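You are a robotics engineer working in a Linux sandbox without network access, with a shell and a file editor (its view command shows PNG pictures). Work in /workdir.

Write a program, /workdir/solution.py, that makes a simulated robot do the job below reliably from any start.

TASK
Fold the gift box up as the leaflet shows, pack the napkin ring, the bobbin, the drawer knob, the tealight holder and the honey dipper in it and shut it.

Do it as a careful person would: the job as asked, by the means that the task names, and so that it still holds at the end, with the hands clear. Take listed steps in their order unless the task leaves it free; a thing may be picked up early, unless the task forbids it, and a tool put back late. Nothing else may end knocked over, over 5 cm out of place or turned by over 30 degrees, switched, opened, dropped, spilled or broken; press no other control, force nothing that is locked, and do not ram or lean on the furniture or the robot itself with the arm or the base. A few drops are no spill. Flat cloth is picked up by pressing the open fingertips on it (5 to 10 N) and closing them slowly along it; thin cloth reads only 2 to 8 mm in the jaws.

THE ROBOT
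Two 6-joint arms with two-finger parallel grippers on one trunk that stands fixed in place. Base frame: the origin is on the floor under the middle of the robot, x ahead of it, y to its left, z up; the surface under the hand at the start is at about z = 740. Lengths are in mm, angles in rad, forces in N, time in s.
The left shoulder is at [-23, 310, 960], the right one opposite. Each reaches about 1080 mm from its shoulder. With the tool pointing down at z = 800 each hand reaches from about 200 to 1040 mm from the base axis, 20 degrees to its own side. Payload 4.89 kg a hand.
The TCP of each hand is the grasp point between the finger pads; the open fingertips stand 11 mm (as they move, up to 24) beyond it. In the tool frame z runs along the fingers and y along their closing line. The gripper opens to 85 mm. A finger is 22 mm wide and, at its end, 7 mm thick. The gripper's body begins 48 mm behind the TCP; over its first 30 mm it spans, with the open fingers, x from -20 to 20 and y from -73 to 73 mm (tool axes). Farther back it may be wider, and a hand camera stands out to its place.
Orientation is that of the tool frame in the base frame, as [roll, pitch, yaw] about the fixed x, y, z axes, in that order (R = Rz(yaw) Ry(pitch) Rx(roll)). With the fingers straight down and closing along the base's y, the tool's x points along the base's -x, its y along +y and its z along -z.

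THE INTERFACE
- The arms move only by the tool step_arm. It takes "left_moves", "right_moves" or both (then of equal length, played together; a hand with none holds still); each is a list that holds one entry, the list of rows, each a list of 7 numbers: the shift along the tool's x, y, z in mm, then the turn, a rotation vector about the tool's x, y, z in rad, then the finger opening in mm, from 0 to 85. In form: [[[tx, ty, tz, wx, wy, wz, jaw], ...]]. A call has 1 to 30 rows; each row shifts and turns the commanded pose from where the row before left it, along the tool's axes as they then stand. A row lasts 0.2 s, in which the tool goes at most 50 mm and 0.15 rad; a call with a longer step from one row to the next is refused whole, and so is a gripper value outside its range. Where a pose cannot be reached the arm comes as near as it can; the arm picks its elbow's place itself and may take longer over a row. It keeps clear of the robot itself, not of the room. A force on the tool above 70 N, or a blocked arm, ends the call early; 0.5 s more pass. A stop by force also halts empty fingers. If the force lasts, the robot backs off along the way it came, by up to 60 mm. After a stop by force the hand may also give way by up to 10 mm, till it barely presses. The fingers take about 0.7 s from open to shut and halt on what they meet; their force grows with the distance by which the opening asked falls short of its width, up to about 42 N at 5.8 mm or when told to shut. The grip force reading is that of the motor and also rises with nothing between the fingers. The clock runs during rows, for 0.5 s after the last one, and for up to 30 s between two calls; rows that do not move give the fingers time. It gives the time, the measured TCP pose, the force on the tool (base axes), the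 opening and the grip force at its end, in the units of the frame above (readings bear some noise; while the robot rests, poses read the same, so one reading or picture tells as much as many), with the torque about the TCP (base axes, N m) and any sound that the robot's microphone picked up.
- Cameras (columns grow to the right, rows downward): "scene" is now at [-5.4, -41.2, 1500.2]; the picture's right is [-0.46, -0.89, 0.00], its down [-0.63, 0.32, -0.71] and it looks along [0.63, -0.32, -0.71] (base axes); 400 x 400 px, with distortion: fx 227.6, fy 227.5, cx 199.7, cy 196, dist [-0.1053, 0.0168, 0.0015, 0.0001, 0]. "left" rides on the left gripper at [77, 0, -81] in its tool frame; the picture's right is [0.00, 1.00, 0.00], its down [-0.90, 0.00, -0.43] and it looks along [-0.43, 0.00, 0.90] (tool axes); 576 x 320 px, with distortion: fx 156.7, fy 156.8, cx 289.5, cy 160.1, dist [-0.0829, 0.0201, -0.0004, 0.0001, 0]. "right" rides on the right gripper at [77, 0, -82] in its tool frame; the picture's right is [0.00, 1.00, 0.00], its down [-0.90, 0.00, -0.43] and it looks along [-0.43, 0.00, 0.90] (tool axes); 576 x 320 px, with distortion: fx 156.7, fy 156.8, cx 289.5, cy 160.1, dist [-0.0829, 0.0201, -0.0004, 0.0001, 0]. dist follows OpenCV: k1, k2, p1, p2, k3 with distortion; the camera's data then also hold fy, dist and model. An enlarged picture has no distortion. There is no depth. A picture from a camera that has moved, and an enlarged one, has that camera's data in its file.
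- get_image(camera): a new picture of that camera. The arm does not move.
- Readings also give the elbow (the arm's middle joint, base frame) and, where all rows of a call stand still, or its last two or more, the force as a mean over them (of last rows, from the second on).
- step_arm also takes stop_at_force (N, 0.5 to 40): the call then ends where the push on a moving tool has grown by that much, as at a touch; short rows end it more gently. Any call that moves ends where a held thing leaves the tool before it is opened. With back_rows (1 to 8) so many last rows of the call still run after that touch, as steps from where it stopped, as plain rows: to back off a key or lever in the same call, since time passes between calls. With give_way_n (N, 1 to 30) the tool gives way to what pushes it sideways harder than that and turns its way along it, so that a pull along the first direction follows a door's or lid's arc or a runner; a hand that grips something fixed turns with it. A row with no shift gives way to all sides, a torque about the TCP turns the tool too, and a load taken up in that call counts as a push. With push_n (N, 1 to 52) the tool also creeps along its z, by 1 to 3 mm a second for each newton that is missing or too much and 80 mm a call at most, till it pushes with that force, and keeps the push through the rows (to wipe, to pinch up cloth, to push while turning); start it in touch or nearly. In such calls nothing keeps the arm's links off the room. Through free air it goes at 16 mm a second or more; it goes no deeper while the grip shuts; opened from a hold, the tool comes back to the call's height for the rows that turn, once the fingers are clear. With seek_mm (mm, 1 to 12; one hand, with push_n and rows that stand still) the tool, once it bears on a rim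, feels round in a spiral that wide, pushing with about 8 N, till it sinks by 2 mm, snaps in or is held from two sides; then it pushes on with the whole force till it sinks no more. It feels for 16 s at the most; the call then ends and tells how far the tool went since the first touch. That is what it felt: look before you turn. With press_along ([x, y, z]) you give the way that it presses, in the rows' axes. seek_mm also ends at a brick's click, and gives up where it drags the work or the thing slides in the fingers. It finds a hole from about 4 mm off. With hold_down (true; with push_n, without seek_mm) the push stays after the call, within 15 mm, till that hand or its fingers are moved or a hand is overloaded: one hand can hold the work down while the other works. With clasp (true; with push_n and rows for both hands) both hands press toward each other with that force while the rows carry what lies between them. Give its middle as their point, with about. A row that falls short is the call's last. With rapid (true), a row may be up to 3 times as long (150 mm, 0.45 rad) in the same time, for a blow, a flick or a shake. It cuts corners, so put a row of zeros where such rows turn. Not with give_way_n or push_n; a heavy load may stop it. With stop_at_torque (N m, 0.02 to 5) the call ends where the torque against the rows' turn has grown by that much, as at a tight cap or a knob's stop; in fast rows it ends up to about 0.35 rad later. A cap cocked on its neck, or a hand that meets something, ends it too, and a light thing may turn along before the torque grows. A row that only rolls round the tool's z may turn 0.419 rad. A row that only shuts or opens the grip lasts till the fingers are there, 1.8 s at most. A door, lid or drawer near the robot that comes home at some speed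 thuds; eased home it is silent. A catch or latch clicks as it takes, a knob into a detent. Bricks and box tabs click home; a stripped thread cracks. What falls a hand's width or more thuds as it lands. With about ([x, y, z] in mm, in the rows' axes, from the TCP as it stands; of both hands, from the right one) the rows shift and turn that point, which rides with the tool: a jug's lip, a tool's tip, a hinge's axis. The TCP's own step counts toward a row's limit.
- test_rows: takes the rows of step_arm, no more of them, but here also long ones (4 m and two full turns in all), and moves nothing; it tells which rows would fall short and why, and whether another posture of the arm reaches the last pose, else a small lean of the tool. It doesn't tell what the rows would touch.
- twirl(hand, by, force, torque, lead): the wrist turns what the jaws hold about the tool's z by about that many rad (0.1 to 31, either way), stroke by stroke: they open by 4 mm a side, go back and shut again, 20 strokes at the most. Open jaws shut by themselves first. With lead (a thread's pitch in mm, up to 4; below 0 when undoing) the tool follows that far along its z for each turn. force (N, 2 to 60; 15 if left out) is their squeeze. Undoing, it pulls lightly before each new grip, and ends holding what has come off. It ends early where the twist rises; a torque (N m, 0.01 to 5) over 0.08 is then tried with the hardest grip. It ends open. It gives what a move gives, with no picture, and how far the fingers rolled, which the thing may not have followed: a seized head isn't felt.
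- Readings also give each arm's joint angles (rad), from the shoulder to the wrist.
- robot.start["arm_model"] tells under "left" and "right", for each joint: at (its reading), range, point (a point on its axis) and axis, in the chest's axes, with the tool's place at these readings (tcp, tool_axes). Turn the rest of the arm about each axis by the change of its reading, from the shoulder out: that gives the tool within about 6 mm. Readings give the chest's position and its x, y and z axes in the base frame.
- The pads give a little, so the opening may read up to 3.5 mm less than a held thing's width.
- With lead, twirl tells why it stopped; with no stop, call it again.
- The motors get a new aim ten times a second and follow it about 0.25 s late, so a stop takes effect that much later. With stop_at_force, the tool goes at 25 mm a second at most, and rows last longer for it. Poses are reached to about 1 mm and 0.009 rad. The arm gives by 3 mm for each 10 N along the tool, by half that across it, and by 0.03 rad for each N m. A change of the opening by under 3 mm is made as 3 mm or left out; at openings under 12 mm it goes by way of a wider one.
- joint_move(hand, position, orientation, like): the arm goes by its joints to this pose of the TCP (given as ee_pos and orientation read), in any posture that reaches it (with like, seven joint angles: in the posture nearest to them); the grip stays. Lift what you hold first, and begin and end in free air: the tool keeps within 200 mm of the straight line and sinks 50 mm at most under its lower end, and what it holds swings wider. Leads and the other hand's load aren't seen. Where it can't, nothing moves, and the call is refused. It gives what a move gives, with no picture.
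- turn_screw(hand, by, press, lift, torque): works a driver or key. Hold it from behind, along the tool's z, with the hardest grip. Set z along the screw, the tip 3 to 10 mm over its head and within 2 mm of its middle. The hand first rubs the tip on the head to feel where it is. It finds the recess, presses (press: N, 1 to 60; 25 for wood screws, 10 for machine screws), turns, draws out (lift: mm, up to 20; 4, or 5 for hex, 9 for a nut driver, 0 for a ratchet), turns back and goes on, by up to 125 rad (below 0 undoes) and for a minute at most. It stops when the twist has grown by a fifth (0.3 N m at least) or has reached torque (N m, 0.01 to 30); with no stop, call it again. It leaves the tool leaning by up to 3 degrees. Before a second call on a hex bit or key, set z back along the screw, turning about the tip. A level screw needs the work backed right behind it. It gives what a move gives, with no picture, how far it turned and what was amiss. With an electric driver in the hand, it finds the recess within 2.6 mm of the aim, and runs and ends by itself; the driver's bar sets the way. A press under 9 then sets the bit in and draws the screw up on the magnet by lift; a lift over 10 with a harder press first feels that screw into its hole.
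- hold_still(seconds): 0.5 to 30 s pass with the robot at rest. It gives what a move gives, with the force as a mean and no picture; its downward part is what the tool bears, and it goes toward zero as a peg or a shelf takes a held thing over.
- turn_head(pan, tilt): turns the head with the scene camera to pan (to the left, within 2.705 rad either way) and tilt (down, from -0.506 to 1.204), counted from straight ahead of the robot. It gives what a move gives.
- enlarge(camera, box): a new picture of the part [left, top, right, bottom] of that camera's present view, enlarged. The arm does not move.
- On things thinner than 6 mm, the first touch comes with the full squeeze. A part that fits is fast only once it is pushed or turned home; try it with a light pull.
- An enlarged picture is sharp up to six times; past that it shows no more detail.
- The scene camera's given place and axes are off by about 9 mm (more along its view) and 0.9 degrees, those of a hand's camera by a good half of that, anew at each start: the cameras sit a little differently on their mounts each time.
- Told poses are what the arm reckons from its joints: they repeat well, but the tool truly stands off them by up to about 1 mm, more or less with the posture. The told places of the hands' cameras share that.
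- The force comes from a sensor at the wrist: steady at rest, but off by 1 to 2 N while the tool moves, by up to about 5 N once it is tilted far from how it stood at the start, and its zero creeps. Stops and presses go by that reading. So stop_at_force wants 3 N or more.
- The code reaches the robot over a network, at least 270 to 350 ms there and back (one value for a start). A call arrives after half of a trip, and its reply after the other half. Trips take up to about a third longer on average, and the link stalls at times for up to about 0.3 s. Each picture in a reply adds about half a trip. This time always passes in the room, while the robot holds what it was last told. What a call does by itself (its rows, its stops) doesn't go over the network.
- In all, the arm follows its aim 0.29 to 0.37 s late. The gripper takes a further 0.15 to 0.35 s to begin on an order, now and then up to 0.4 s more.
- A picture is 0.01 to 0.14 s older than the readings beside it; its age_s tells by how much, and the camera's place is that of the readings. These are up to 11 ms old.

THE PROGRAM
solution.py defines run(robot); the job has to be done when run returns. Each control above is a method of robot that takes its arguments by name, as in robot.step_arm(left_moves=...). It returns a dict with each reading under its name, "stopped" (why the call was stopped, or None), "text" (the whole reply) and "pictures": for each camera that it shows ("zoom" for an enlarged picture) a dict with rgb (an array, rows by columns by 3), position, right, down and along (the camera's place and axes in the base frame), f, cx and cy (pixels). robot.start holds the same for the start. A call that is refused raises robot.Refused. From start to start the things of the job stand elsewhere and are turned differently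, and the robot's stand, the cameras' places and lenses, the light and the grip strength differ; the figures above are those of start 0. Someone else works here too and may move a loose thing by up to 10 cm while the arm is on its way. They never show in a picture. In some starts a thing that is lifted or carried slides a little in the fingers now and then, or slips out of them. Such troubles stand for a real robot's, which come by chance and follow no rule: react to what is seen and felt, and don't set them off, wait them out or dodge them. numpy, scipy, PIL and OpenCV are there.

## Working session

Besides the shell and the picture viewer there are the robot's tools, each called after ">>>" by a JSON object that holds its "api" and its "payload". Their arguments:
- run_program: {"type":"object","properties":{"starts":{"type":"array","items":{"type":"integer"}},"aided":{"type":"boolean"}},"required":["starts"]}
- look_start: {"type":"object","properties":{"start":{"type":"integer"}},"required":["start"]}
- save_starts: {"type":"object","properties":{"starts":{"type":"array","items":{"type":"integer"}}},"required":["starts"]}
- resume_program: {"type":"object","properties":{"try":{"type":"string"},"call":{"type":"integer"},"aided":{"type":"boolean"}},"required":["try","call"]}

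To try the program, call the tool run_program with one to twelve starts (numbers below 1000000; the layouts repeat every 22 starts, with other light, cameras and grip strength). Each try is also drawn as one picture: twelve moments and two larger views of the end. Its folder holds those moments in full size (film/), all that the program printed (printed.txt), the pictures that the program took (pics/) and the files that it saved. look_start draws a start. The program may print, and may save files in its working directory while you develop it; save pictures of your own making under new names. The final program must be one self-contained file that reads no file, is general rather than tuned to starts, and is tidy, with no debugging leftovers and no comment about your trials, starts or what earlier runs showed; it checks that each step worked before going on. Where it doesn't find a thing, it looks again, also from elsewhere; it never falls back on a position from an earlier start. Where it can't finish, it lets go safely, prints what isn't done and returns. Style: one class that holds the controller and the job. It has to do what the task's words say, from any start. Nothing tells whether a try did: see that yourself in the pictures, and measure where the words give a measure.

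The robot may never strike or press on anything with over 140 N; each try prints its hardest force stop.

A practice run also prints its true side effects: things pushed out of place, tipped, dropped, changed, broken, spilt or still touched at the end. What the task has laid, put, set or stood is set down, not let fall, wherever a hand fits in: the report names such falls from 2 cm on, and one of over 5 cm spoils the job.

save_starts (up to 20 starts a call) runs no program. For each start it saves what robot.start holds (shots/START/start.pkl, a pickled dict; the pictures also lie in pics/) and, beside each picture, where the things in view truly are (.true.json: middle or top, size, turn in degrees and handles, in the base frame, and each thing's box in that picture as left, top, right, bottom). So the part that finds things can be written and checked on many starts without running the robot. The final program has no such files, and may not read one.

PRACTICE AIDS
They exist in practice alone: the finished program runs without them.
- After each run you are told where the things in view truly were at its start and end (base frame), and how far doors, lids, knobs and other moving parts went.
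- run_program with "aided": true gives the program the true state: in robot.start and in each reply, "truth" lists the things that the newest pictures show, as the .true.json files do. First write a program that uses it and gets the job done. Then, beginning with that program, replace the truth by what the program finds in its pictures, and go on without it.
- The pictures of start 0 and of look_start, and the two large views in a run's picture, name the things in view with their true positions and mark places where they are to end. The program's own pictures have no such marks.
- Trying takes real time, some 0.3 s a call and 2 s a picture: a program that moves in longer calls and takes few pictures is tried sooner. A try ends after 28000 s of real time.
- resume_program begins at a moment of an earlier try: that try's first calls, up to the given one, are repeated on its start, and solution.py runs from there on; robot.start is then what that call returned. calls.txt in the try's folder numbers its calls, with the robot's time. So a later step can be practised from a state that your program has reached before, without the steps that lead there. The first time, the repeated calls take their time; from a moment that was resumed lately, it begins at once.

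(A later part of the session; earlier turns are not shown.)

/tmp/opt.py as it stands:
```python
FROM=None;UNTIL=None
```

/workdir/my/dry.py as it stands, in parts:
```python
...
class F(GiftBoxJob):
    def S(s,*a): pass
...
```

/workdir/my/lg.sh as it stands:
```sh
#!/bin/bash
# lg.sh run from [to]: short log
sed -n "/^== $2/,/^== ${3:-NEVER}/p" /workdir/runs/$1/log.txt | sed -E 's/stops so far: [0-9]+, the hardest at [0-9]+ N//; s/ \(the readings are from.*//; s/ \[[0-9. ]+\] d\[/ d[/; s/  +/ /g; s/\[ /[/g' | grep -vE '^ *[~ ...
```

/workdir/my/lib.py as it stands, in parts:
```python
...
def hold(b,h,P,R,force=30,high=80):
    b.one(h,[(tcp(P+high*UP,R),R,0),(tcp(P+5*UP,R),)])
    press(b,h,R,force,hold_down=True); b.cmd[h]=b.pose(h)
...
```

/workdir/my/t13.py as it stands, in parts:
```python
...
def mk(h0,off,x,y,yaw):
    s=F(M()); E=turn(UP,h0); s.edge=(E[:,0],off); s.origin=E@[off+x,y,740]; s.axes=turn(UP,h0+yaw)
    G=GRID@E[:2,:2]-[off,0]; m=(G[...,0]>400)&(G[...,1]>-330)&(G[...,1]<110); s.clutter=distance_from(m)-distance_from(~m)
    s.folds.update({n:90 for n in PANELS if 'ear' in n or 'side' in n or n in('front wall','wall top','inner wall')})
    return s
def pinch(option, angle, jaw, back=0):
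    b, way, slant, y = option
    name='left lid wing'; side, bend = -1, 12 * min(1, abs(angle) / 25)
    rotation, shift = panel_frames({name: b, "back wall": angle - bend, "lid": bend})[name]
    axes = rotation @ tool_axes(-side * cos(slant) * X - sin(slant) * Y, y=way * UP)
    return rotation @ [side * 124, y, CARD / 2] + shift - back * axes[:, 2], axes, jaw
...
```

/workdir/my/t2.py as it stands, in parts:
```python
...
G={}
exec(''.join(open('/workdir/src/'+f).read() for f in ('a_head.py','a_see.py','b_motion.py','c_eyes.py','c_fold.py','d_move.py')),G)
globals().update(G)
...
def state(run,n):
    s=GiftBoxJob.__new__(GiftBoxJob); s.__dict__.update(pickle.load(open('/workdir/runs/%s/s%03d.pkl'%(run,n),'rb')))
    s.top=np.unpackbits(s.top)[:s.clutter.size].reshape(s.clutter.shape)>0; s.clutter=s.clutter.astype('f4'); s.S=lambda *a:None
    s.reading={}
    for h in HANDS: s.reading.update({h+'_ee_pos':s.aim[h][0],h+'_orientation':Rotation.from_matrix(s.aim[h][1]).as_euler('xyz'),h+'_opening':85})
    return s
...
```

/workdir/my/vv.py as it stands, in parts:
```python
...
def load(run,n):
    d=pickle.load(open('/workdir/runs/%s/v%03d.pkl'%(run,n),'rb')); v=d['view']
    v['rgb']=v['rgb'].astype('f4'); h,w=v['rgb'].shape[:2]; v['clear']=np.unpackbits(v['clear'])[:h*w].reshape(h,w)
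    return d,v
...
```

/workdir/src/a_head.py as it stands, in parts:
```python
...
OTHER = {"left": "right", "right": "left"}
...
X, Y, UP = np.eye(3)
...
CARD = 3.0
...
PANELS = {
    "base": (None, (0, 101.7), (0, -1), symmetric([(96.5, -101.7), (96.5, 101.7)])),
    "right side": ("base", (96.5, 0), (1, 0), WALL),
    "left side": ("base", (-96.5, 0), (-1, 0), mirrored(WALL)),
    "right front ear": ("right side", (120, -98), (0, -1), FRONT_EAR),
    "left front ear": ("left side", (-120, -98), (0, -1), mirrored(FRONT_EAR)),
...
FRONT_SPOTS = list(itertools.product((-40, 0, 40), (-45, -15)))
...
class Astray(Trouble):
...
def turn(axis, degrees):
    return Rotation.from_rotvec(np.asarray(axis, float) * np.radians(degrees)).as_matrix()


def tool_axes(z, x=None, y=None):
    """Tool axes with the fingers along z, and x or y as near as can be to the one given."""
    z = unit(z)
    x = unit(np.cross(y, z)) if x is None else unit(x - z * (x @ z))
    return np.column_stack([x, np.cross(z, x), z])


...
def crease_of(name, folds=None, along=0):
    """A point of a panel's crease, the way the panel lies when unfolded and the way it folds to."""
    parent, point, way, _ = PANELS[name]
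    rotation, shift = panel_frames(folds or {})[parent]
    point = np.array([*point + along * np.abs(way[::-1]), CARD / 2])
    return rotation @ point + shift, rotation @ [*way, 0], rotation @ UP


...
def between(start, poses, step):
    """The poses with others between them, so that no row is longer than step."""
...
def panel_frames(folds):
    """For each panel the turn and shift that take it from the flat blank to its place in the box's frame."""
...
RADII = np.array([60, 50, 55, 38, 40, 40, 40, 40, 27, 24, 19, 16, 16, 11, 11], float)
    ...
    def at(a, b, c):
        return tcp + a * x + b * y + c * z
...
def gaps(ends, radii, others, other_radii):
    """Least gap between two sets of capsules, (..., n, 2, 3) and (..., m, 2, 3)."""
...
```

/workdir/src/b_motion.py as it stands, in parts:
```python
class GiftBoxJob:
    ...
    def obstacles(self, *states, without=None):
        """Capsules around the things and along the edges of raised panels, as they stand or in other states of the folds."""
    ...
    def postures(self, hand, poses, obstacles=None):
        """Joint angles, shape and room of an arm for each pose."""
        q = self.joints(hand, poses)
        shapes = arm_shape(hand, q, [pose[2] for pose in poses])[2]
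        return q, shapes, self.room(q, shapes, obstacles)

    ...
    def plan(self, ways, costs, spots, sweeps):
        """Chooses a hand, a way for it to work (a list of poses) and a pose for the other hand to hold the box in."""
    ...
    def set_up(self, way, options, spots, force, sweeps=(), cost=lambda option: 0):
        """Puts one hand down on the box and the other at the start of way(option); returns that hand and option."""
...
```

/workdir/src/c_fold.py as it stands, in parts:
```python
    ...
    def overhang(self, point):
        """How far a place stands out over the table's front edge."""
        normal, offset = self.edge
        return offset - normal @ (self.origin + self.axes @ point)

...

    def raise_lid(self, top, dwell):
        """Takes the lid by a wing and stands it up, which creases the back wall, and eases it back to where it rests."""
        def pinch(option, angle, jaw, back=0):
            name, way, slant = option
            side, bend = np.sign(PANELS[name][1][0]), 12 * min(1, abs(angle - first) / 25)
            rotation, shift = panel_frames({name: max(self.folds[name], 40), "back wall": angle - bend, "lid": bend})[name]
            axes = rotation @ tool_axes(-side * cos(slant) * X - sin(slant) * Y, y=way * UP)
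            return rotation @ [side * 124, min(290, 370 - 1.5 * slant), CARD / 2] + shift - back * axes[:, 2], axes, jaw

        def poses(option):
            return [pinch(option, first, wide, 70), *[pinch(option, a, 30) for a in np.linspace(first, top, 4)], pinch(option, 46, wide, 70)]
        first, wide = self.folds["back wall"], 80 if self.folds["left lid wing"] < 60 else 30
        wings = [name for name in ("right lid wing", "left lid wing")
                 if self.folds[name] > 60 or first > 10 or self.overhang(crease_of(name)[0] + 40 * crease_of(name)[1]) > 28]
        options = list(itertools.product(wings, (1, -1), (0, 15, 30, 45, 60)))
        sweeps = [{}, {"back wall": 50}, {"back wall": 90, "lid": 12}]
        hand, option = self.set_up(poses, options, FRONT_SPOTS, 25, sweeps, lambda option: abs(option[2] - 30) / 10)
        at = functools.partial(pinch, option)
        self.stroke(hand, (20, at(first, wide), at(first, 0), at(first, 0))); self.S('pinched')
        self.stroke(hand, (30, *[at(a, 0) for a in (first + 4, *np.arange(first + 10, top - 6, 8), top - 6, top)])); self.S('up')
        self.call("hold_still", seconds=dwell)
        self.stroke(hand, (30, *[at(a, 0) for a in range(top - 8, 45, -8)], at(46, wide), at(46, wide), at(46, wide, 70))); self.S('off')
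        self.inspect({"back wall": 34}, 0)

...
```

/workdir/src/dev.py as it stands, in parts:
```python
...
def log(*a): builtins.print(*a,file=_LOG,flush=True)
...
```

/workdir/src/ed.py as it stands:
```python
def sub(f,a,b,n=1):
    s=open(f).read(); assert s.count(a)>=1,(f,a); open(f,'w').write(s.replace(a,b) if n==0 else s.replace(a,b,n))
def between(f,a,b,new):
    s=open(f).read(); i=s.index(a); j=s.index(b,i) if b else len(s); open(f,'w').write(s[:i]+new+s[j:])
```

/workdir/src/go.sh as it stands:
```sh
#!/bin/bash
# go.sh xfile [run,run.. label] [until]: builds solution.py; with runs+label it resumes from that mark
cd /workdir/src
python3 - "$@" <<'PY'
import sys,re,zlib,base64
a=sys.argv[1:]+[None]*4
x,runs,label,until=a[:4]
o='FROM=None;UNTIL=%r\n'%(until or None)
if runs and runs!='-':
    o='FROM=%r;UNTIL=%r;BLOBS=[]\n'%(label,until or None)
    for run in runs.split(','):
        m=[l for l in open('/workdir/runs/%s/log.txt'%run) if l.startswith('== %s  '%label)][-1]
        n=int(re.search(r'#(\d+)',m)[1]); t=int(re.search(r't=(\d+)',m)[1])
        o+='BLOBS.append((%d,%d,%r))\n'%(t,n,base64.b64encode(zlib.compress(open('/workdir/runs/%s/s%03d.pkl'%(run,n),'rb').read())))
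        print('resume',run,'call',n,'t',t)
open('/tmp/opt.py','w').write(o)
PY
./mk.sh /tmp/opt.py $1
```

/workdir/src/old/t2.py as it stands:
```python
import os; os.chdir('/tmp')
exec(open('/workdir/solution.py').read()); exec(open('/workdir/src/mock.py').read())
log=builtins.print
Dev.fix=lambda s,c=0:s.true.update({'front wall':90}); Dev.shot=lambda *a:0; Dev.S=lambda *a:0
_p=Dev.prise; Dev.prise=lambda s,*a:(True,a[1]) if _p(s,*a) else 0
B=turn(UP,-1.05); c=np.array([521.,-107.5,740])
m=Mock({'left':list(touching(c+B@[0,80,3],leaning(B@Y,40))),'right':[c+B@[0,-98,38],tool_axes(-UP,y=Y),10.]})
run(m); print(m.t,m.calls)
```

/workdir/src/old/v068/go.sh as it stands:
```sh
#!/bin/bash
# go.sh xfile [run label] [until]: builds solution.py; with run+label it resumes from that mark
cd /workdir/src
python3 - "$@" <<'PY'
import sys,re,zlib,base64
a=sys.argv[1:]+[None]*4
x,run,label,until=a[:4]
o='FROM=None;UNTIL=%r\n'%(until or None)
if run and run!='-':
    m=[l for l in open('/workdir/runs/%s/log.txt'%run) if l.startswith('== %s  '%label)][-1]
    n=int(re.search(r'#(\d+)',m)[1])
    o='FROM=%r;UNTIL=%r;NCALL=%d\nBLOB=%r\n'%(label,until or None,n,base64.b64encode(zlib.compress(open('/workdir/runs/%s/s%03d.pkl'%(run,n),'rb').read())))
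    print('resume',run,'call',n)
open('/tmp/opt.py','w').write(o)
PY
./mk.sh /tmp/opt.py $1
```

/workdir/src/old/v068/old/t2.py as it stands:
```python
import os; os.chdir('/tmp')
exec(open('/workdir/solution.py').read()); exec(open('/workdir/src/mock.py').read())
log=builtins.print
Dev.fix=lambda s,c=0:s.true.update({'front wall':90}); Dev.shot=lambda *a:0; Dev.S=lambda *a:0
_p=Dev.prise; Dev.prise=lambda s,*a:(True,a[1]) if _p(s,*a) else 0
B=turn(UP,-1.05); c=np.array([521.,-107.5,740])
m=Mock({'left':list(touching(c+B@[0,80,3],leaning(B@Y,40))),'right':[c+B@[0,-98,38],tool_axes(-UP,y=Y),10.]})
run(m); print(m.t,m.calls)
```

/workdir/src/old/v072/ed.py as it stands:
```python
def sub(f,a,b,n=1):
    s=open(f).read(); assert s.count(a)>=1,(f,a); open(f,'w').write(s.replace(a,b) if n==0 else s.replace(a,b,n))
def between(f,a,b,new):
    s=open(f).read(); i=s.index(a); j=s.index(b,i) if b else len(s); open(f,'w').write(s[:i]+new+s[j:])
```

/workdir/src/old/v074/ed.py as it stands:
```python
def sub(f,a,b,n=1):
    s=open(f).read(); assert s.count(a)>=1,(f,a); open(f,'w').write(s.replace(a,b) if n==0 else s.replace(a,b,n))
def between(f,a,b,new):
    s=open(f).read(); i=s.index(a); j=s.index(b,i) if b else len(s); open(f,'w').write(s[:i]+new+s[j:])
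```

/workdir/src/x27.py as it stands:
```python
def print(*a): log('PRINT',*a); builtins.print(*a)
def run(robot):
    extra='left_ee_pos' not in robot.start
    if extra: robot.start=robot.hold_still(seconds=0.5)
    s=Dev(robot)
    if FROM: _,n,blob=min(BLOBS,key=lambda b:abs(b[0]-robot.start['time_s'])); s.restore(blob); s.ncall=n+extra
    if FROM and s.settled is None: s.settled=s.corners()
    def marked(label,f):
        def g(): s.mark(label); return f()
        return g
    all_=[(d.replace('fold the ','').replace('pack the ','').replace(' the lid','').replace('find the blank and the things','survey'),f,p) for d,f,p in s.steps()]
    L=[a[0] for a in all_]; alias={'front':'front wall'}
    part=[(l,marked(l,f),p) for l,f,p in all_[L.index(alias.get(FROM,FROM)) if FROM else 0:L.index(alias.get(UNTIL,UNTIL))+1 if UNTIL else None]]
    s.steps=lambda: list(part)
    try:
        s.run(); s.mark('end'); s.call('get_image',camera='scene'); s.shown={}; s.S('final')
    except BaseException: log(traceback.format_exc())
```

```bash
cd /workdir/my; cat > t16.py <<'E'
exec(open('/workdir/my/t13.py').read().split("if __name__")[0])
L=[(45,520,88,-234,0),(45,572,88,-234,0),(45,622,88,-234,0)]
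for ang,jaw,back in ((0,80,0),(102,30,0),(46,80,50)):
  print('angle',ang)
  for b in (-20,0,20,45,60,80):
    row=[]
    for a in L:
        s=mk(*a)
        for slant in (-30,-15,0,15,30,45):
            P=[pinch((b,way,slant,220),ang,jaw,back) for way in (1,-1)]
            r=s.postures('left',P)[2]; row.append('%3.0f%s'%(min(r.max(),99),'+-'[r.argmax()]))
        row.append('|')
    print('%3d'%b,*row,flush=True)
E
timeout 500 python3 t16.py
```

```text
angle 0
-20 -103+ -111+ -161+ -198+ -201+ -99+ | -102+ -127+ -189+ -205+ -201+ -99+ | -102+ -163+ -200+ -207+ -201+ -99+ |
  0 -40+ -67+ -124+ -123+ -124+ -99+ | -40+ -124+ -124+ -124+ -124+ -99+ | -85+ -124+ -124+ -124+ -124+ -99+ |
 20  -6+  -4+ -56+ -98+ -105+ -99+ |  -6+ -18- -39+ -54+ -108+ -99+ | -12-  -4- -12- -25+ -106+ -99+ |
 45  35+  41-  39- -35+ -1054+ -99+ |  29-  42-  41- -34+ -70+ -99+ |  29-  42-  34+  -5+ -49+ -53+ |
 60  41-  63-  25+ -31+ -75+ -99+ |  41-  63-  42+ -10+ -80+ -889+ |  41-  63-  65+  19+ -18+ -30+ |
 80  54+  69-  54+ -10+ -74+ -99+ |  51-  69-  71+  27+ -20+ -49+ |  51-  69-  71+  67+  29+   9+ |
angle 102
-20 -88+ -56+ -25+  13+  53+  65+ | -93+ -45+ -46+  26+  58+  68+ | -95+ -46+ -52+  33-  61+  71+ |
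  0 -67+ -39- -80+ -12+  40+  55+ | -82+ -64+ -49+   9+  41+  56+ | -92+ -66+ -35+  23-  44+  57+ |
 20 -43+   2- -19-   8-  23-  43- | -45+ -13- -59+ -17+  27+  44- | -62+ -33- -87+ -38+  36+  51+ |
 45 -63+  -5-  -1+  28-  38-  50- | -63+  -5-  14-  21-  31-  44- | -63+  -5-  15-  17-  25-  40- |
 60 -71+ -14+   9+  38-  46-  59- | -71+ -14+  10-  37-  43-  55- | -71+ -14+  13-  31-  37-  50- |
 80 -78+ -21+  12+  38+  49+  71- | -78+ -21+  12+  29+  41+  68- | -78+ -21+   7+  21+  39-  63- |
angle 46
-20 -120+ -93+ -96+ -98+ -89+ -99+ | -130+ -128+ -112+ -66+ -99+ -99+ | -151+ -146+ -117+ -66+ -99+ -99+ |
  0 -48+  -9+ -99+ -37- -24- -85+ | -48+ -40+ -64+ -62+ -24- -87+ | -48+ -44+ -75+ -53- -26- -87+ |
 20  17+  33+ -16+  14-  35- -23+ |  17+  -7+ -13-  18-  39- -24+ |  15+ -54+ -20+  24-  47+ -12+ |
 45  52+  36+  33-  40-  57-  55+ |  46+  19+  27-  39-  59-  61+ |  36+   1+  25-  38-  63-  77+ |
 60  56+  44+  50-  57-  72-  80- |  45+  29+  44-  55-  72-  81- |  35+  34-  40-  54-  73-  82+ |
 80  57+  57+  72-  75-  80-  83+ |  48+  61-  66-  74-  79-  83+ |  39+  55-  62-  73-  79-  83+ |
```

```bash
cd /workdir/src; python3 - <<'E'
from ed import *
between('c_fold.py','    def raise_lid(self, top, dwell):','        at = functools.partial(pinch, option)','''    def raise_lid(self, top, dwell):
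        """Takes the lid by a wing and stands it up, which creases the back wall, and eases it back to where it rests."""
        def pinch(option, angle, jaw, back=0):
            name, way, along, slant, swivel = option
            side, begun = np.sign(PANELS[name][1][0]), min(1, abs(angle - first) / 35)
            rotation, shift = panel_frames({name: max(self.folds[name], 45), "back wall": angle - 12 * begun, "lid": 12 * begun})[name]
            axes = rotation @ turn(UP, side * (slant + swivel * begun)) @ tool_axes(-side * X, y=way * UP)
            return rotation @ [side * 117, along, CARD / 2] + shift - (8 + back) * axes[:, 2], axes, jaw

        def poses(option):
            return [pinch(option, first, wide, 60), *[pinch(option, a, 30) for a in np.linspace(first, top, 6)], pinch(option, 46, wide, 60)]
        first, wide = self.folds["back wall"], 80 if self.folds["left lid wing"] < 60 else 30
        wings = [name for name in ("right lid wing", "left lid wing")
                 if self.folds[name] > 60 or first > 10 or self.overhang(crease_of(name)[0] + 40 * crease_of(name)[1]) > 28]
        options = list(itertools.product(wings, (1, -1), (225, 285), (-10, 0, 15, 30, 45), (0, 28)))
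        sweeps = [{}, {"back wall": 50}, {"back wall": 90, "lid": 12}]
        hand, option = self.set_up(poses, options, FRONT_SPOTS, 25, sweeps, lambda option: abs(option[3]) / 15 + option[4] / 6)
        self.S('option %s' % (option,))
''')
sub('c_fold.py','at(46, wide, 70))); self.S','at(46, wide, 60))); self.S')
E
python3 - <<'E'
exec(open('/workdir/src/a_head.py').read())
for side in (1,-1): print(turn(UP,side*30)@(-side*X))
E
cd ../my; timeout 550 python3 dry.py "[(0,465,88,-135,0),(45,520,88,-234,0),(45,572,88,-234,0),(45,622,88,-234,0),(45,520,82,-208,2),(45,520,95,-260,-2),(0,465,82,-110,2),(0,465,82,-160,-2)]" 2>&1 | grep -v -i 'gimbal\|Mock'
```

```text
[-0.8660254 -0.5        0.       ]
[ 0.8660254 -0.5        0.       ]
(0, 465, 88, -135, 0) RS24/37 LS24/43 RF24/40 LF24/50 RB24/45 LB24/30 FW24/44 UP19/47 RW24/41 FL24/54 LW24/66 LO 0/99 UP224/29 SH 0/52 END 0/99 25s
(45, 520, 88, -234, 0) RS24/56 LS24/29 RF24/31 LF24/41 RB24/45 LB24/33 FW24/50 UP23/25 RW24/41 FL24/54 LW24/18 LO 0/99 UP224/28 SH 0/67 END 0/99 18s
(45, 572, 88, -234, 0) RS24/48 LS24/51 RF24/31 LF24/41 RB24/45 LB20/26 FW19/29 UP21/43 RW24/43 FL24/54 LW24/43 LO 0/99 UP224/28 SH 0/55 END 0/99 18s
(45, 622, 88, -234, 0) RS24/36 LS24/51 RF24/31 LF24/47 RB24/45 LB20/26 FW14/29 UP17/50 RW24/45 FL24/63 LW24/53 LO 0/99 UP224/28 SH 0/34 END 0/99 16s
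(45, 520, 82, -208, 2) RS24/61 LS24/29 RF24/31 LF24/41 RB24/45 LB24/40 FW24/50 UP22/29 RW24/41 FL24/52 LW24/ 4 LO 0/99 UP224/28 SH 0/67 END 0/99 19s
(45, 520, 95, -260, -2) RS24/56 LS24/29 RF24/31 LF24/41 RB24/45 LB24/33 FW24/50 UP24/28 RW24/41 FL24/54 LW24/21 LO 0/99 UP224/28 SH 0/67 END 0/99 18s
(0, 465, 82, -110, 2) RS24/37 LS24/43 RF24/40 LF24/50 RB24/45 LB24/30 FW24/30 UP18/45 RW24/ 5 FL24/54 LW24/71 LO 0/99 UP224/27 SH 0/67 END 0/99 25s
(0, 465, 82, -160, -2) RS24/37 LS24/43 RF24/40 LF24/50 RB24/45 LB24/30 FW24/44 UP24/45 RW24/41 FL24/87 LW24/43 LO 0/99 UP224/44 SH 0/67 END 0/93 24s
```

```bash
cd /workdir/src; python3 - <<'E'
from ed import *
sub('go.sh','''        m=[l for l in open('/workdir/runs/%s/log.txt'%run) if l.startswith('== %s  '%label)][-1]
''','''        run,*at=run.split('#')
        m=[l for l in open('/workdir/runs/%s/log.txt'%run) if l.startswith('== ') and ('  #%s '%at[0] in l if at else l.startswith('== %s  '%label))][-1]
''')
sub('go.sh','''o+='BLOBS.append((%d,%d,%r))\\n'%(t,n,''','''o+='BLOBS.append((%d,%d,%r,%r))\\n'%(t,n,m[3:].split('  ')[0],''')
sub('x27.py','''    if FROM: _,n,blob=min''','''    global FROM
    if FROM: _,n,FROM,blob=min''')
sub('x27.py','''    extra='left_ee_pos' ''','''    extra='left_ee_pos' ''')
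E
cat x27.py | head -8; ./go.sh x27.py '074_start1#174,074_start10#149,074_start8#227,074_start4#238,074_start12#239' x
```

```text
def print(*a): log('PRINT',*a); builtins.print(*a)
def run(robot):
    extra='left_ee_pos' not in robot.start
    if extra: robot.start=robot.hold_still(seconds=0.5)
    s=Dev(robot)
    global FROM
    if FROM: _,n,FROM,blob=min(BLOBS,key=lambda b:abs(b[0]-robot.start['time_s'])); s.restore(blob); s.ncall=n+extra
    if FROM and s.settled is None: s.settled=s.corners()
resume 074_start1 call 174 t 435
resume 074_start10 call 149 t 399
resume 074_start8 call 227 t 602
resume 074_start4 call 238 t 620
resume 074_start12 call 239 t 640
```

```bash
cd /workdir/src; ./go.sh x27.py '074_start1#174,074_start1#223,074_start10#149,074_start8#227,074_start4#238,074_start12#239' x
```

```text
resume 074_start1 call 174 t 435
resume 074_start1 call 223 t 555
resume 074_start10 call 149 t 399
resume 074_start8 call 227 t 602
resume 074_start4 call 238 t 620
resume 074_start12 call 239 t 640
```

>>> {"api": "resume_program", "payload": {"try": "074_start1", "call": 174, "aided": true}}

```text
start 1: the program ran to its end; ended at 944 s after 199 calls; force stops 0; side effects: none; picture: runs/075_start1/film.png
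truly, at the start (base frame, mm): gift box middle [645.0, 525.0, 742.0], turned 90.0 degrees; napkin ring middle [965.0, 378.0, 751.0], turned -121.0 degrees; gift box inside top [643.0, 525.0, 743.0], turned 90.0 degrees; bobbin middle [815.0, 161.0, 752.0], turned 18.0 degrees; drawer knob middle [1050.0, 190.0, 752.0], turned 20.0 degrees; tealight holder middle [887.0, 342.0, 751.0], turned -85.0 degrees; honey dipper middle [896.0, 135.0, 751.0], turned 70.0 degrees; gift box back wall middle [519.0, 526.0, 742.0], turned to -0.1 degrees (shut 90.0, open 0.0); gift box right back ear middle [520.0, 647.0, 742.0], turned to -0.0 degrees (shut 90.0, open 0.0); gift box lid middle [398.0, 527.0, 741.0], turned to 0.1 degrees (shut 90.0, open 0.0); gift box right lid wing middle [396.0, 638.0, 741.0], turned to 0.0 degrees (shut 90.0, open 0.0); gift box left back ear middle [519.0, 406.0, 742.0], turned to -0.0 degrees (shut 90.0, open 0.0); gift box right side middle [645.0, 646.0, 742.0], turned to -0.0 degrees (shut 90.0, open 0.0); gift box left lid wing middle [395.0, 416.0, 741.0], turned to 0.0 degrees (shut 90.0, open 0.0); gift box left side middle [644.0, 405.0, 742.0], turned to -0.0 degrees (shut 90.0, open 0.0); gift box lid flap middle [282.0, 527.0, 741.0], turned to -0.0 degrees (shut 90.0, open 0.0)
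truly, at the end (base frame, mm): gift box middle [670.0, 328.0, 741.0], turned 40.0 degrees; napkin ring middle [695.0, 365.0, 754.0], turned -65.0 degrees; gift box inside top [669.0, 330.0, 743.0], turned 40.0 degrees; bobbin middle [677.0, 278.0, 755.0], turned 11.0 degrees; tealight holder middle [630.0, 309.0, 754.0], turned -76.0 degrees; honey dipper middle [619.0, 386.0, 754.0], turned 39.0 degrees; gift box left back ear middle [554.0, 359.0, 765.0], turned to 89.4 degrees (shut 90.0, open 0.0); gift box back wall middle [604.0, 407.0, 766.0], turned to 87.5 degrees (shut 90.0, open 0.0)
truly, parts that move: gift box back wall turns from 90 (shut) to 0 (open) degrees: -0.1 at the start, -0.1 to 90.5 on the way, 87.5 at the end; gift box right back ear turns from 90 (shut) to 0 (open) degrees: -0 at the start, -78.9 to 158.6 on the way, 89.4 at the end; gift box lid turns from 90 (shut) to 0 (open) degrees: 0.1 at the start, -0.7 to 93.3 on the way, 93.3 at the end; gift box right lid wing turns from 90 (shut) to 0 (open) degrees: 0 at the start, 0 to 172 on the way, 96.7 at the end; gift box left back ear turns from 90 (shut) to 0 (open) degrees: -0 at the start, -76.7 to 172 on the way, 89.4 at the end; gift box right side turns from 90 (shut) to 0 (open) degrees: -0 at the start, -0 to 161.1 on the way, 89.4 at the end; gift box left lid wing turns from 90 (shut) to 0 (open) degrees: 0 at the start, 0 to 172 on the way, 96 at the end; gift box left side turns from 90 (shut) to 0 (open) degrees: -0 at the start, -0 to 160.3 on the way, 90.2 at the end
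Trying again: the box is not where it was.
Trying again: the box is not where it was.
The box is folded, packed and shut.
```

```bash
cd /workdir; X='^ fit.* ok|^ ! [0-9.]+ stopped' W=180 my/lg.sh 075_start1 "front wall" | sed -E 's/ tab \[7\.[0-9] 0\.[0-9]\]//' | head -120
```

```text
== front wall #174 t=435 cpu=1
moves [('drag', array([-12.3, -12.3, 0. ]))] #174 435.1 L [38.4 4.1 217.6] F [1 1 0] j85 d[-2.2 -2.8] -0.1 
moves [] #183 449.8 d[-1.5 -2.1] -0.0 
plan left 0 spot [-40. 50.] az 200 tilt 35 room 17 cpu 0.8
held #189 466.1 L [-1.8 -220.9 101.5] F [1 1 1] j0 hold34 d[-1.4 -2.2] 0.1 
floor -1.1 #191 470.5 L [-1.4 -221.3 25.4] F [0 1 2] j0 hold40 d[-0.7 -2.3] -0.2 
push #193 473.6 L [0.5 -212. 25.6] F [4 -21 0] j0 hold40 d[-0.2 -0. ] -0.1 
t45 #194 475.7 L [0.5 -196.5 60.7] F [2 -11 8] j0 hold40 d[-0.2 0.7] -0.1 WT=16 IW=33
rest #195 477.7 L [0.5 -217.6 26.6] F [1 1 1] j0 hold41 d[-0.2 0.7] -0.1 WT=4 IW=14
up #196 483.4 L [0.3 -116.2 113.4] F [1 -1 0] j0 hold40 d[0.3 0.3] -0.2 FW=75 WT=10 IW=23 LFE=86 RFE=87
over #197 487.6 L [0.5 -73.9 79.6] F [0 1 9] j0 hold40 d[0.1 0.3] -0.3 LS=83 FW=91 WT=55 IW=34 LFE=97 RFE=97
back #198 488.7 L [0.4 -74.9 79.8] F [-1 2 8] j0 hold40 d[0.2 0.3] -0.2 
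down #199 491.3 L [1.8 -76.7 60.3] F [-1 10 12] j0 hold41 d[0.3 0.2] -0.2 LS=90 FW=89 WT=98 IW=60 LFE=90 RFE=90 tab [25.1 3.7]
off #201 499.4 L [-0.2 -162.7 140. ] F [1 1 0] j0 hold41 d[0.6 -0.4] -0.4 FW=50 WT=56 IW=33 LFE=87 RFE=87
on #202 506.4 L [0.3 -94.2 74.4] F [-1 0 1] j56 hold41 d[0.8 -0.3] -0.3 FW=89 LFE=90 RFE=90
rolled #203 510.8 L [0.7 -86. 45.8] F [0 0 3] j34 hold41 d[0.8 -0.6] -0.3 WT=95 IW=50 tab [34.1 8.3]
nipped #205 516.5 L [0.7 -92.1 46.9] F [-1 0 6] j22 hold41 d[0.9 -0.5] -0.2 FW=90 WT=74 IW=95 tab [16.2 3.3]
rock -4 #206 518.2 L [0.7 -97. 47.9] F [2 -2 4] j10 hold41 d[0.9 -0.5] -0.2 WT=70 IW=110 tab [6.3 2.8]
 ! 520.6 heard: click, click
rock -19 #207 520.6 L [0.5 -94.4 47.4] F [2 -7 2] j17 hold41 d[1.1 -0.5] -0.3 WT=80 IW=100 tab [6.3 1.7]
open #208 524.0 L [0.3 -97.2 44.5] F [1 1 0] j30 hold41 d[1.1 -0.2] -0.5 tab [7.5 1.8]
pressed #209 529.2 L [0. -95.7 75.7] F [-5 9 30] j0 hold40 d[0.9 -0.5] -0.2 WT=90 IW=89
off #210 530.9 L [0.4 -96.9 112.8] F [1 2 0] j0 hold41 d[0.9 -0.5] -0.2
== back wall #214 t=540 cpu=3
plan right 21 spot [0. -45.] az 340 tilt 35 room 18 cpu 0.9
held #219 554.3 hold25 R [-158. 213.3 67.3] F [-4 2 -1] j81 d[-2.9 -2.9] -0.2
option ('left lid wing', -1, 225, -10, 28) #219 554.3 hold25 R [-158. 213.3 67.3] F [-4 2 -1] j81 d[-2.9 -2.9] -0.2
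pinched #220 557.7 hold24 R [-115.1 225.2 28.3] F [-4 5 4] j7 d[1.3 -4.3] -2.3 LW=33
 ! 561.4 the left forearm leant on something, up to 7 N
up #221 561.4 hold26 R [-117.5 64.4 124.7] F [-11 6 6] j3 d[-1.4 -24.4] 6.9 LW=47
 ! 569.2 the left forearm leant on something, up to 14 N
off #223 569.2 hold25 R [-155.4 162.4 141.4] F [-4 3 -1] j80 d[0.3 -7.7] -0.8 LW=25
== right lid wing #226 t=576 cpu=4
plan left 1 spot [-50. 185.] az 200 tilt 35 room 24 cpu 0.6
held #231 591.5 hold29 d[-3.4 11.6] -0.4 tilt30 BW=25 lid=5 flap=3
floor -0.9 #233 596.4 L [151.3 249.3 25.6] F [0 1 1] j0 hold46 d[-3.3 11.5] -0.4 tilt30
push #235 599.7 L [139.4 251.4 28. ] F [31 5 1] j0 hold47 d[-3. 12.] -0.2 tilt30 RW=3
t45 #236 601.8 L [129.2 251.8 53.5] F [23 5 12] j0 hold46 d[-2.9 12.1] -0.1 tilt30 RW=44
rest #237 603.5 L [144.4 250.4 26.2] F [0 1 1] j0 hold46 d[-2.9 12.1] -0.1 tilt30 RW=19
top #238 609.3 L [64.7 249.7 33.2] F [10 2 12] j0 hold45 d[-2.7 12.2] -0.1 tilt30 RW=172
back #240 614.1 L [116.3 250.3 114.4] F [1 1 1] j0 hold46 d[-2.7 12.2] -0.1 tilt30 RW=97
== lid flap #244 t=625 cpu=5
plan left 1 spot [-50. 185.] az 220 tilt 25 room 24 cpu 0.5
held #249 640.7 L [-0.7 400.9 252.2] F [1 1 1] j0 hold33 d[-3.3 11.2] -0.1 tilt28 
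floor -0.9 #251 645.9 L [-0.6 401.6 25.6] F [1 2 1] j0 hold46 d[-3.3 11.2] -0.1 tilt28 
push #253 649.0 L [1.4 391.8 25.6] F [2 28 3] j0 hold47 d[-3.7 10.6] -0.3 tilt28 
t45 #254 651.1 L [1.3 380.9 52.4] F [-1 20 13] j0 hold46 d[-3.6 10.3] -0.3 tilt28 flap=45
rest #255 652.9 L [-0.4 398.1 26.4] F [0 1 1] j0 hold47 d[-3.3 10.1] -0.3 tilt28 flap=16
top #256 657.7 L [0. 334.8 48.2] F [-1 4 3] j0 hold47 d[-3.2 10.2] -0.3 tilt28 flap=132
back #257 660.0 L [0.2 372.2 114.2] F [1 1 0] j0 hold47 d[-3.2 10.2] -0.3 tilt28 flap=67
 WRONG {'lid flap': (103, 67.2)}
== left lid wing #261 t=671 cpu=6
plan right 4 spot [20. 265.] az 40 tilt 25 room 24 cpu 2.5
 fit [263, 264] FAILED [(267, 330), (133, 279)] d[-1.2 -4.5] -0.1 | BW 31(23) lid 0(9) RW 102(97) LW 0(25) LS 80(90) flap 103(67)
PRINT Trying again: the box is not where it was.
 WRONG {'left lid wing': (35, 24.7)}
== left lid wing #267 t=687 cpu=9
plan right 4 spot [20. 225.] az 20 tilt 25 room 24 cpu 3.0
PRINT Trying again: the box is not where it was.
== left lid wing #273 t=704 cpu=13
plan right 16 spot [20. 185.] az 0 tilt 35 room 24 cpu 2.9
held #276 719.7 hold41 R [-172.6 209.1 253.3] F [-3 1 -1] j0 d[-3. 4.2] 0.1 tilt27 BW=23
top #278 728.4 hold44 R [-67.6 214.4 35. ] F [-5 4 3] j0 d[-3. 4.2] 0.1 tilt27 LW=172
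back #280 733.9 hold45 R [-130.7 210.3 116. ] F [-3 2 -1] j0 d[-2.9 4.1] 0.1 tilt27 LW=96
== back wall #284 t=744 cpu=16
== honey dipper #284 t=744 cpu=16
refind honey dipper 4.6 [0.26837808498167737] #287 750.2 L [40.9 -294.8 109.7] F [0 1 1] j47 d[-2.4 -10.3] 0.1 lid=8
refind honey dipper 1.4 [0.19803252453315168] #289 752.6 L [42.3 -298.1 105.9] F [0 1 1] j47 d[-2.4 -10.3] 0.1 
lifted #292 760.0 L [42.2 -297.9 107.7] F [0 1 1] j14 d[-2.4 -10.3] 0.1 
down #295 768.4 L [1.6 67. 29. ] F [0 1 2] j14 d[-2.4 -10.3] 0.1 
set honey dipper [-1.3 8.1 -3. ] #298 774.1 L [52.4 6.2 153.1] F [0 1 0] j85 d[-3.4 -3.5] -0.2 
== tealight holder #298 t=774 cpu=18
refind tealight holder 7.2 [0.6316861995123031] #300 778.4 L [222.7 348.9 97.8] F [0 1 1] j79 d[-3.4 -3.5] -0.1 
refind tealight holder 0.7 [0.5884543713116132] #302 781.0 L [226.1 354.1 97.7] F [0 1 1] j79 d[-3.4 -3.5] -0.1 
lifted #305 788.0 L [226.1 353.9 108.9] F [0 2 0] j55 d[-3.4 -3.5] -0.1 
down #308 796.2 L [-42. 10.8 29.5] F [0 1 2] j55 d[-3.4 -3.5] -0.2 
set tealight holder [-1.9 -2.8 -3. ] #311 801.9 L [50.9 14. 153.3] F [0 1 0] j85 d[-4.3 -3.2] -0.3 
== napkin ring #311 t=802 cpu=20
refind napkin ring 4.4 [0.7787019304751122] #313 806.5 L [313.1 -118.9 104.4] F [0 2 2] j68 d[-4.2 -3.2] -0.3 
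refind napkin ring 0.8 [0.5669857955102642] #315 809.3 L [317. -116.6 104.3] F [0 1 2] j68 d[-4.4 -3.2] -0.2 
lifted #318 816.4 L [317.5 -116.8 111.2] F [1 1 1] j44 d[-4.4 -3.2] -0.2 
down #321 824.7 L [39.2 10.4 31.9] F [0 1 2] j44 d[-4.3 -3.2] -0.3 
set napkin ring [-2.1 -0.5 -3. ] #324 830.3 L [51.6 13.4 153.1] F [1 1 0] j85 d[-4.2 -3.3] -0.2 
== bobbin #324 t=830 cpu=24
refind bobbin 4.2 [0.7005085382728761] #326 834.8 L [196.7 -210.4 106.6] F [1 1 2] j57 d[-4.2 -3.3] -0.2 
refind bobbin 1.8 [0.6029382792188664] #328 837.6 L [200.8 -208.2 106.7] F [0 1 2] j57 d[-4.2 -3.3] -0.2 
lifted #331 845.0 L [200.6 -208.3 110.3] F [0 1 1] j32 d[-4.2 -3.3] -0.2 
down #334 854.0 L [-30.4 -46.1 32.8] F [0 0 2] j32 d[-4.2 -3.3] -0.2 
set bobbin [2.9 3.6 -3. ] #337 861.3 L [51.5 -13. 153.1] F [0 1 1] j85 d[-4.6 -2.7] -0.4 
== drawer knob #337 t=861 cpu=27
refind drawer knob 3.3 [0.4958017978117794] #339 866.0 L [179.9 -348.2 106.4] F [0 0 1] j58 d[-4.5 -2.6] -0.4 
lifted #342 873.1 L [182.8 -348.5 110.9] F [1 0 1] j33 d[-4.5 -2.6] -0.4 
down #345 882.3 L [35. -52. 31.8] F [0 2 0] j33 d[-4.6 -2.7] -0.4 
set drawer knob [4. -2.3 -3. ] #348 888.3 L [53. 13.5 153.2] F [0 1 1] j85 d[-4.2 -3.5] -0.2 
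== shut #348 t=888 cpu=29
shut ('left', (90, 0), 7, 15.176474599353805) #352 892.7 L [49.1 0.4 218. ] F [1 1 0] j85 d[-3.1 -3.2] -0.3 
over #361 916.3 L [0.7 78.8 64.4] F [1 0 2] j81 R [0.2 -160.4 127.6] F [-2 1 -2] j0 d[-3. -6.4] -0.1 BW=90 RBE=90 lid=69
tucked #362 919.5 L [0.6 79.8 63.4] F [0 4 0] j81 R [-3.4 -100.4 101.2] F [-1 -2 -1] j0 d[-5.5 4.2] -1.1 BW=86 lid=78 flap=103
in #363 921.8 L [0.8 76.7 53.2] F [-2 6 9] j82 R [-5.4 -104.6 77.1] F [-1 -3 -2] j0 d[-7.1 2.4] -1.6 lid=84 flap=106
left #364 924.8 L [0.7 75.1 51.9] F [0 0 4] j78 R [-1.4 -76. 132.5] F [-2 1 -3] j0 d[-6.5 -1.1] -1.5 lid=86 flap=90
home #366 929.3 L [0.4 74.6 50.3] F [0 0 1] j81 R [-2.1 -74.3 76.1] F [-2 2 -1] j0 d[-6.8 -1.9] -1.5 BW=88 lid=93 flap=86
up #367 931.5 L [0.4 74.7 110.4] F [0 0 1] j81 R [-2.6 -74.4 136.2] F [-2 1 -3] j0 d[-6.8 -1.9] -1.5 
PRINT The box is folded, packed and shut.
== end #372 t=944 cpu=30
final #373 943.6 d[-4. -2.1] -0.1 BW=88 RBE=89 lid=93 RW=97 LBE=89 RS=89 LW=96 LS=90 flap=86 FW=89 WT=92 IW=88 LFE=90 RFE=90
```

```bash
cd /workdir/my; cat > t17.py <<'E'
exec(open('/workdir/my/t2.py').read().split("if __name__")[0])
s=state('075_start1',214); s.whim=0; s.dice=np.random.default_rng(0)
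d=pickle.load(open('/workdir/runs/075_start1/s214.pkl','rb'))
def su(way,options,spots,force,sweeps=(),cost=None):
    ways=[way(o) for o in options]; h,i,hold=s.plan(ways,[cost(o) for o in options],spots,sweeps); print(h,options[i],hold[0],s.note)
    q,sh,_=s.postures(OTHER[h],[hold]); w=s.postures(h,ways[i])[1]
    print('arms',gaps(sh,RADII,w,RADII))
    for a in range(0,103,8):
        o=s.obstacles({'back wall':a-12*min(1,a/35),'lid':12*min(1,a/35)}); print(a,[round(float(gaps(sh[:,k:k+1],RADII[k:k+1],*o)[0])) for k in range(1,8)])
    raise SystemExit
s.set_up=su; s.raise_lid(102,3)
E
python3 t17.py; python3 vv.py t 075_start1 226 244 261 284
```

```text
right ('left lid wing', -1, 225, -10, 28) [  3.  -45.5  30. ] 17.650696782195723
arms [ 69.   92.2  67.7  73.7 128.  102.8  94.7  84.7]
0 [362, 385, 200, 191, 136, 56, 20]
8 [310, 385, 200, 191, 136, 56, 20]
16 [290, 359, 200, 191, 136, 56, 20]
24 [270, 322, 200, 191, 136, 56, 20]
32 [252, 286, 200, 191, 136, 56, 20]
40 [235, 252, 200, 191, 136, 56, 20]
48 [219, 219, 176, 180, 136, 56, 20]
56 [207, 192, 137, 151, 136, 56, 20]
64 [191, 174, 100, 122, 136, 56, 20]
72 [180, 166, 65, 93, 136, 56, 20]
80 [176, 166, 33, 65, 136, 56, 20]
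88 [181, 174, 10, 43, 113, 56, 20]
96 [196, 189, 9, 31, 74, 56, 20]
```

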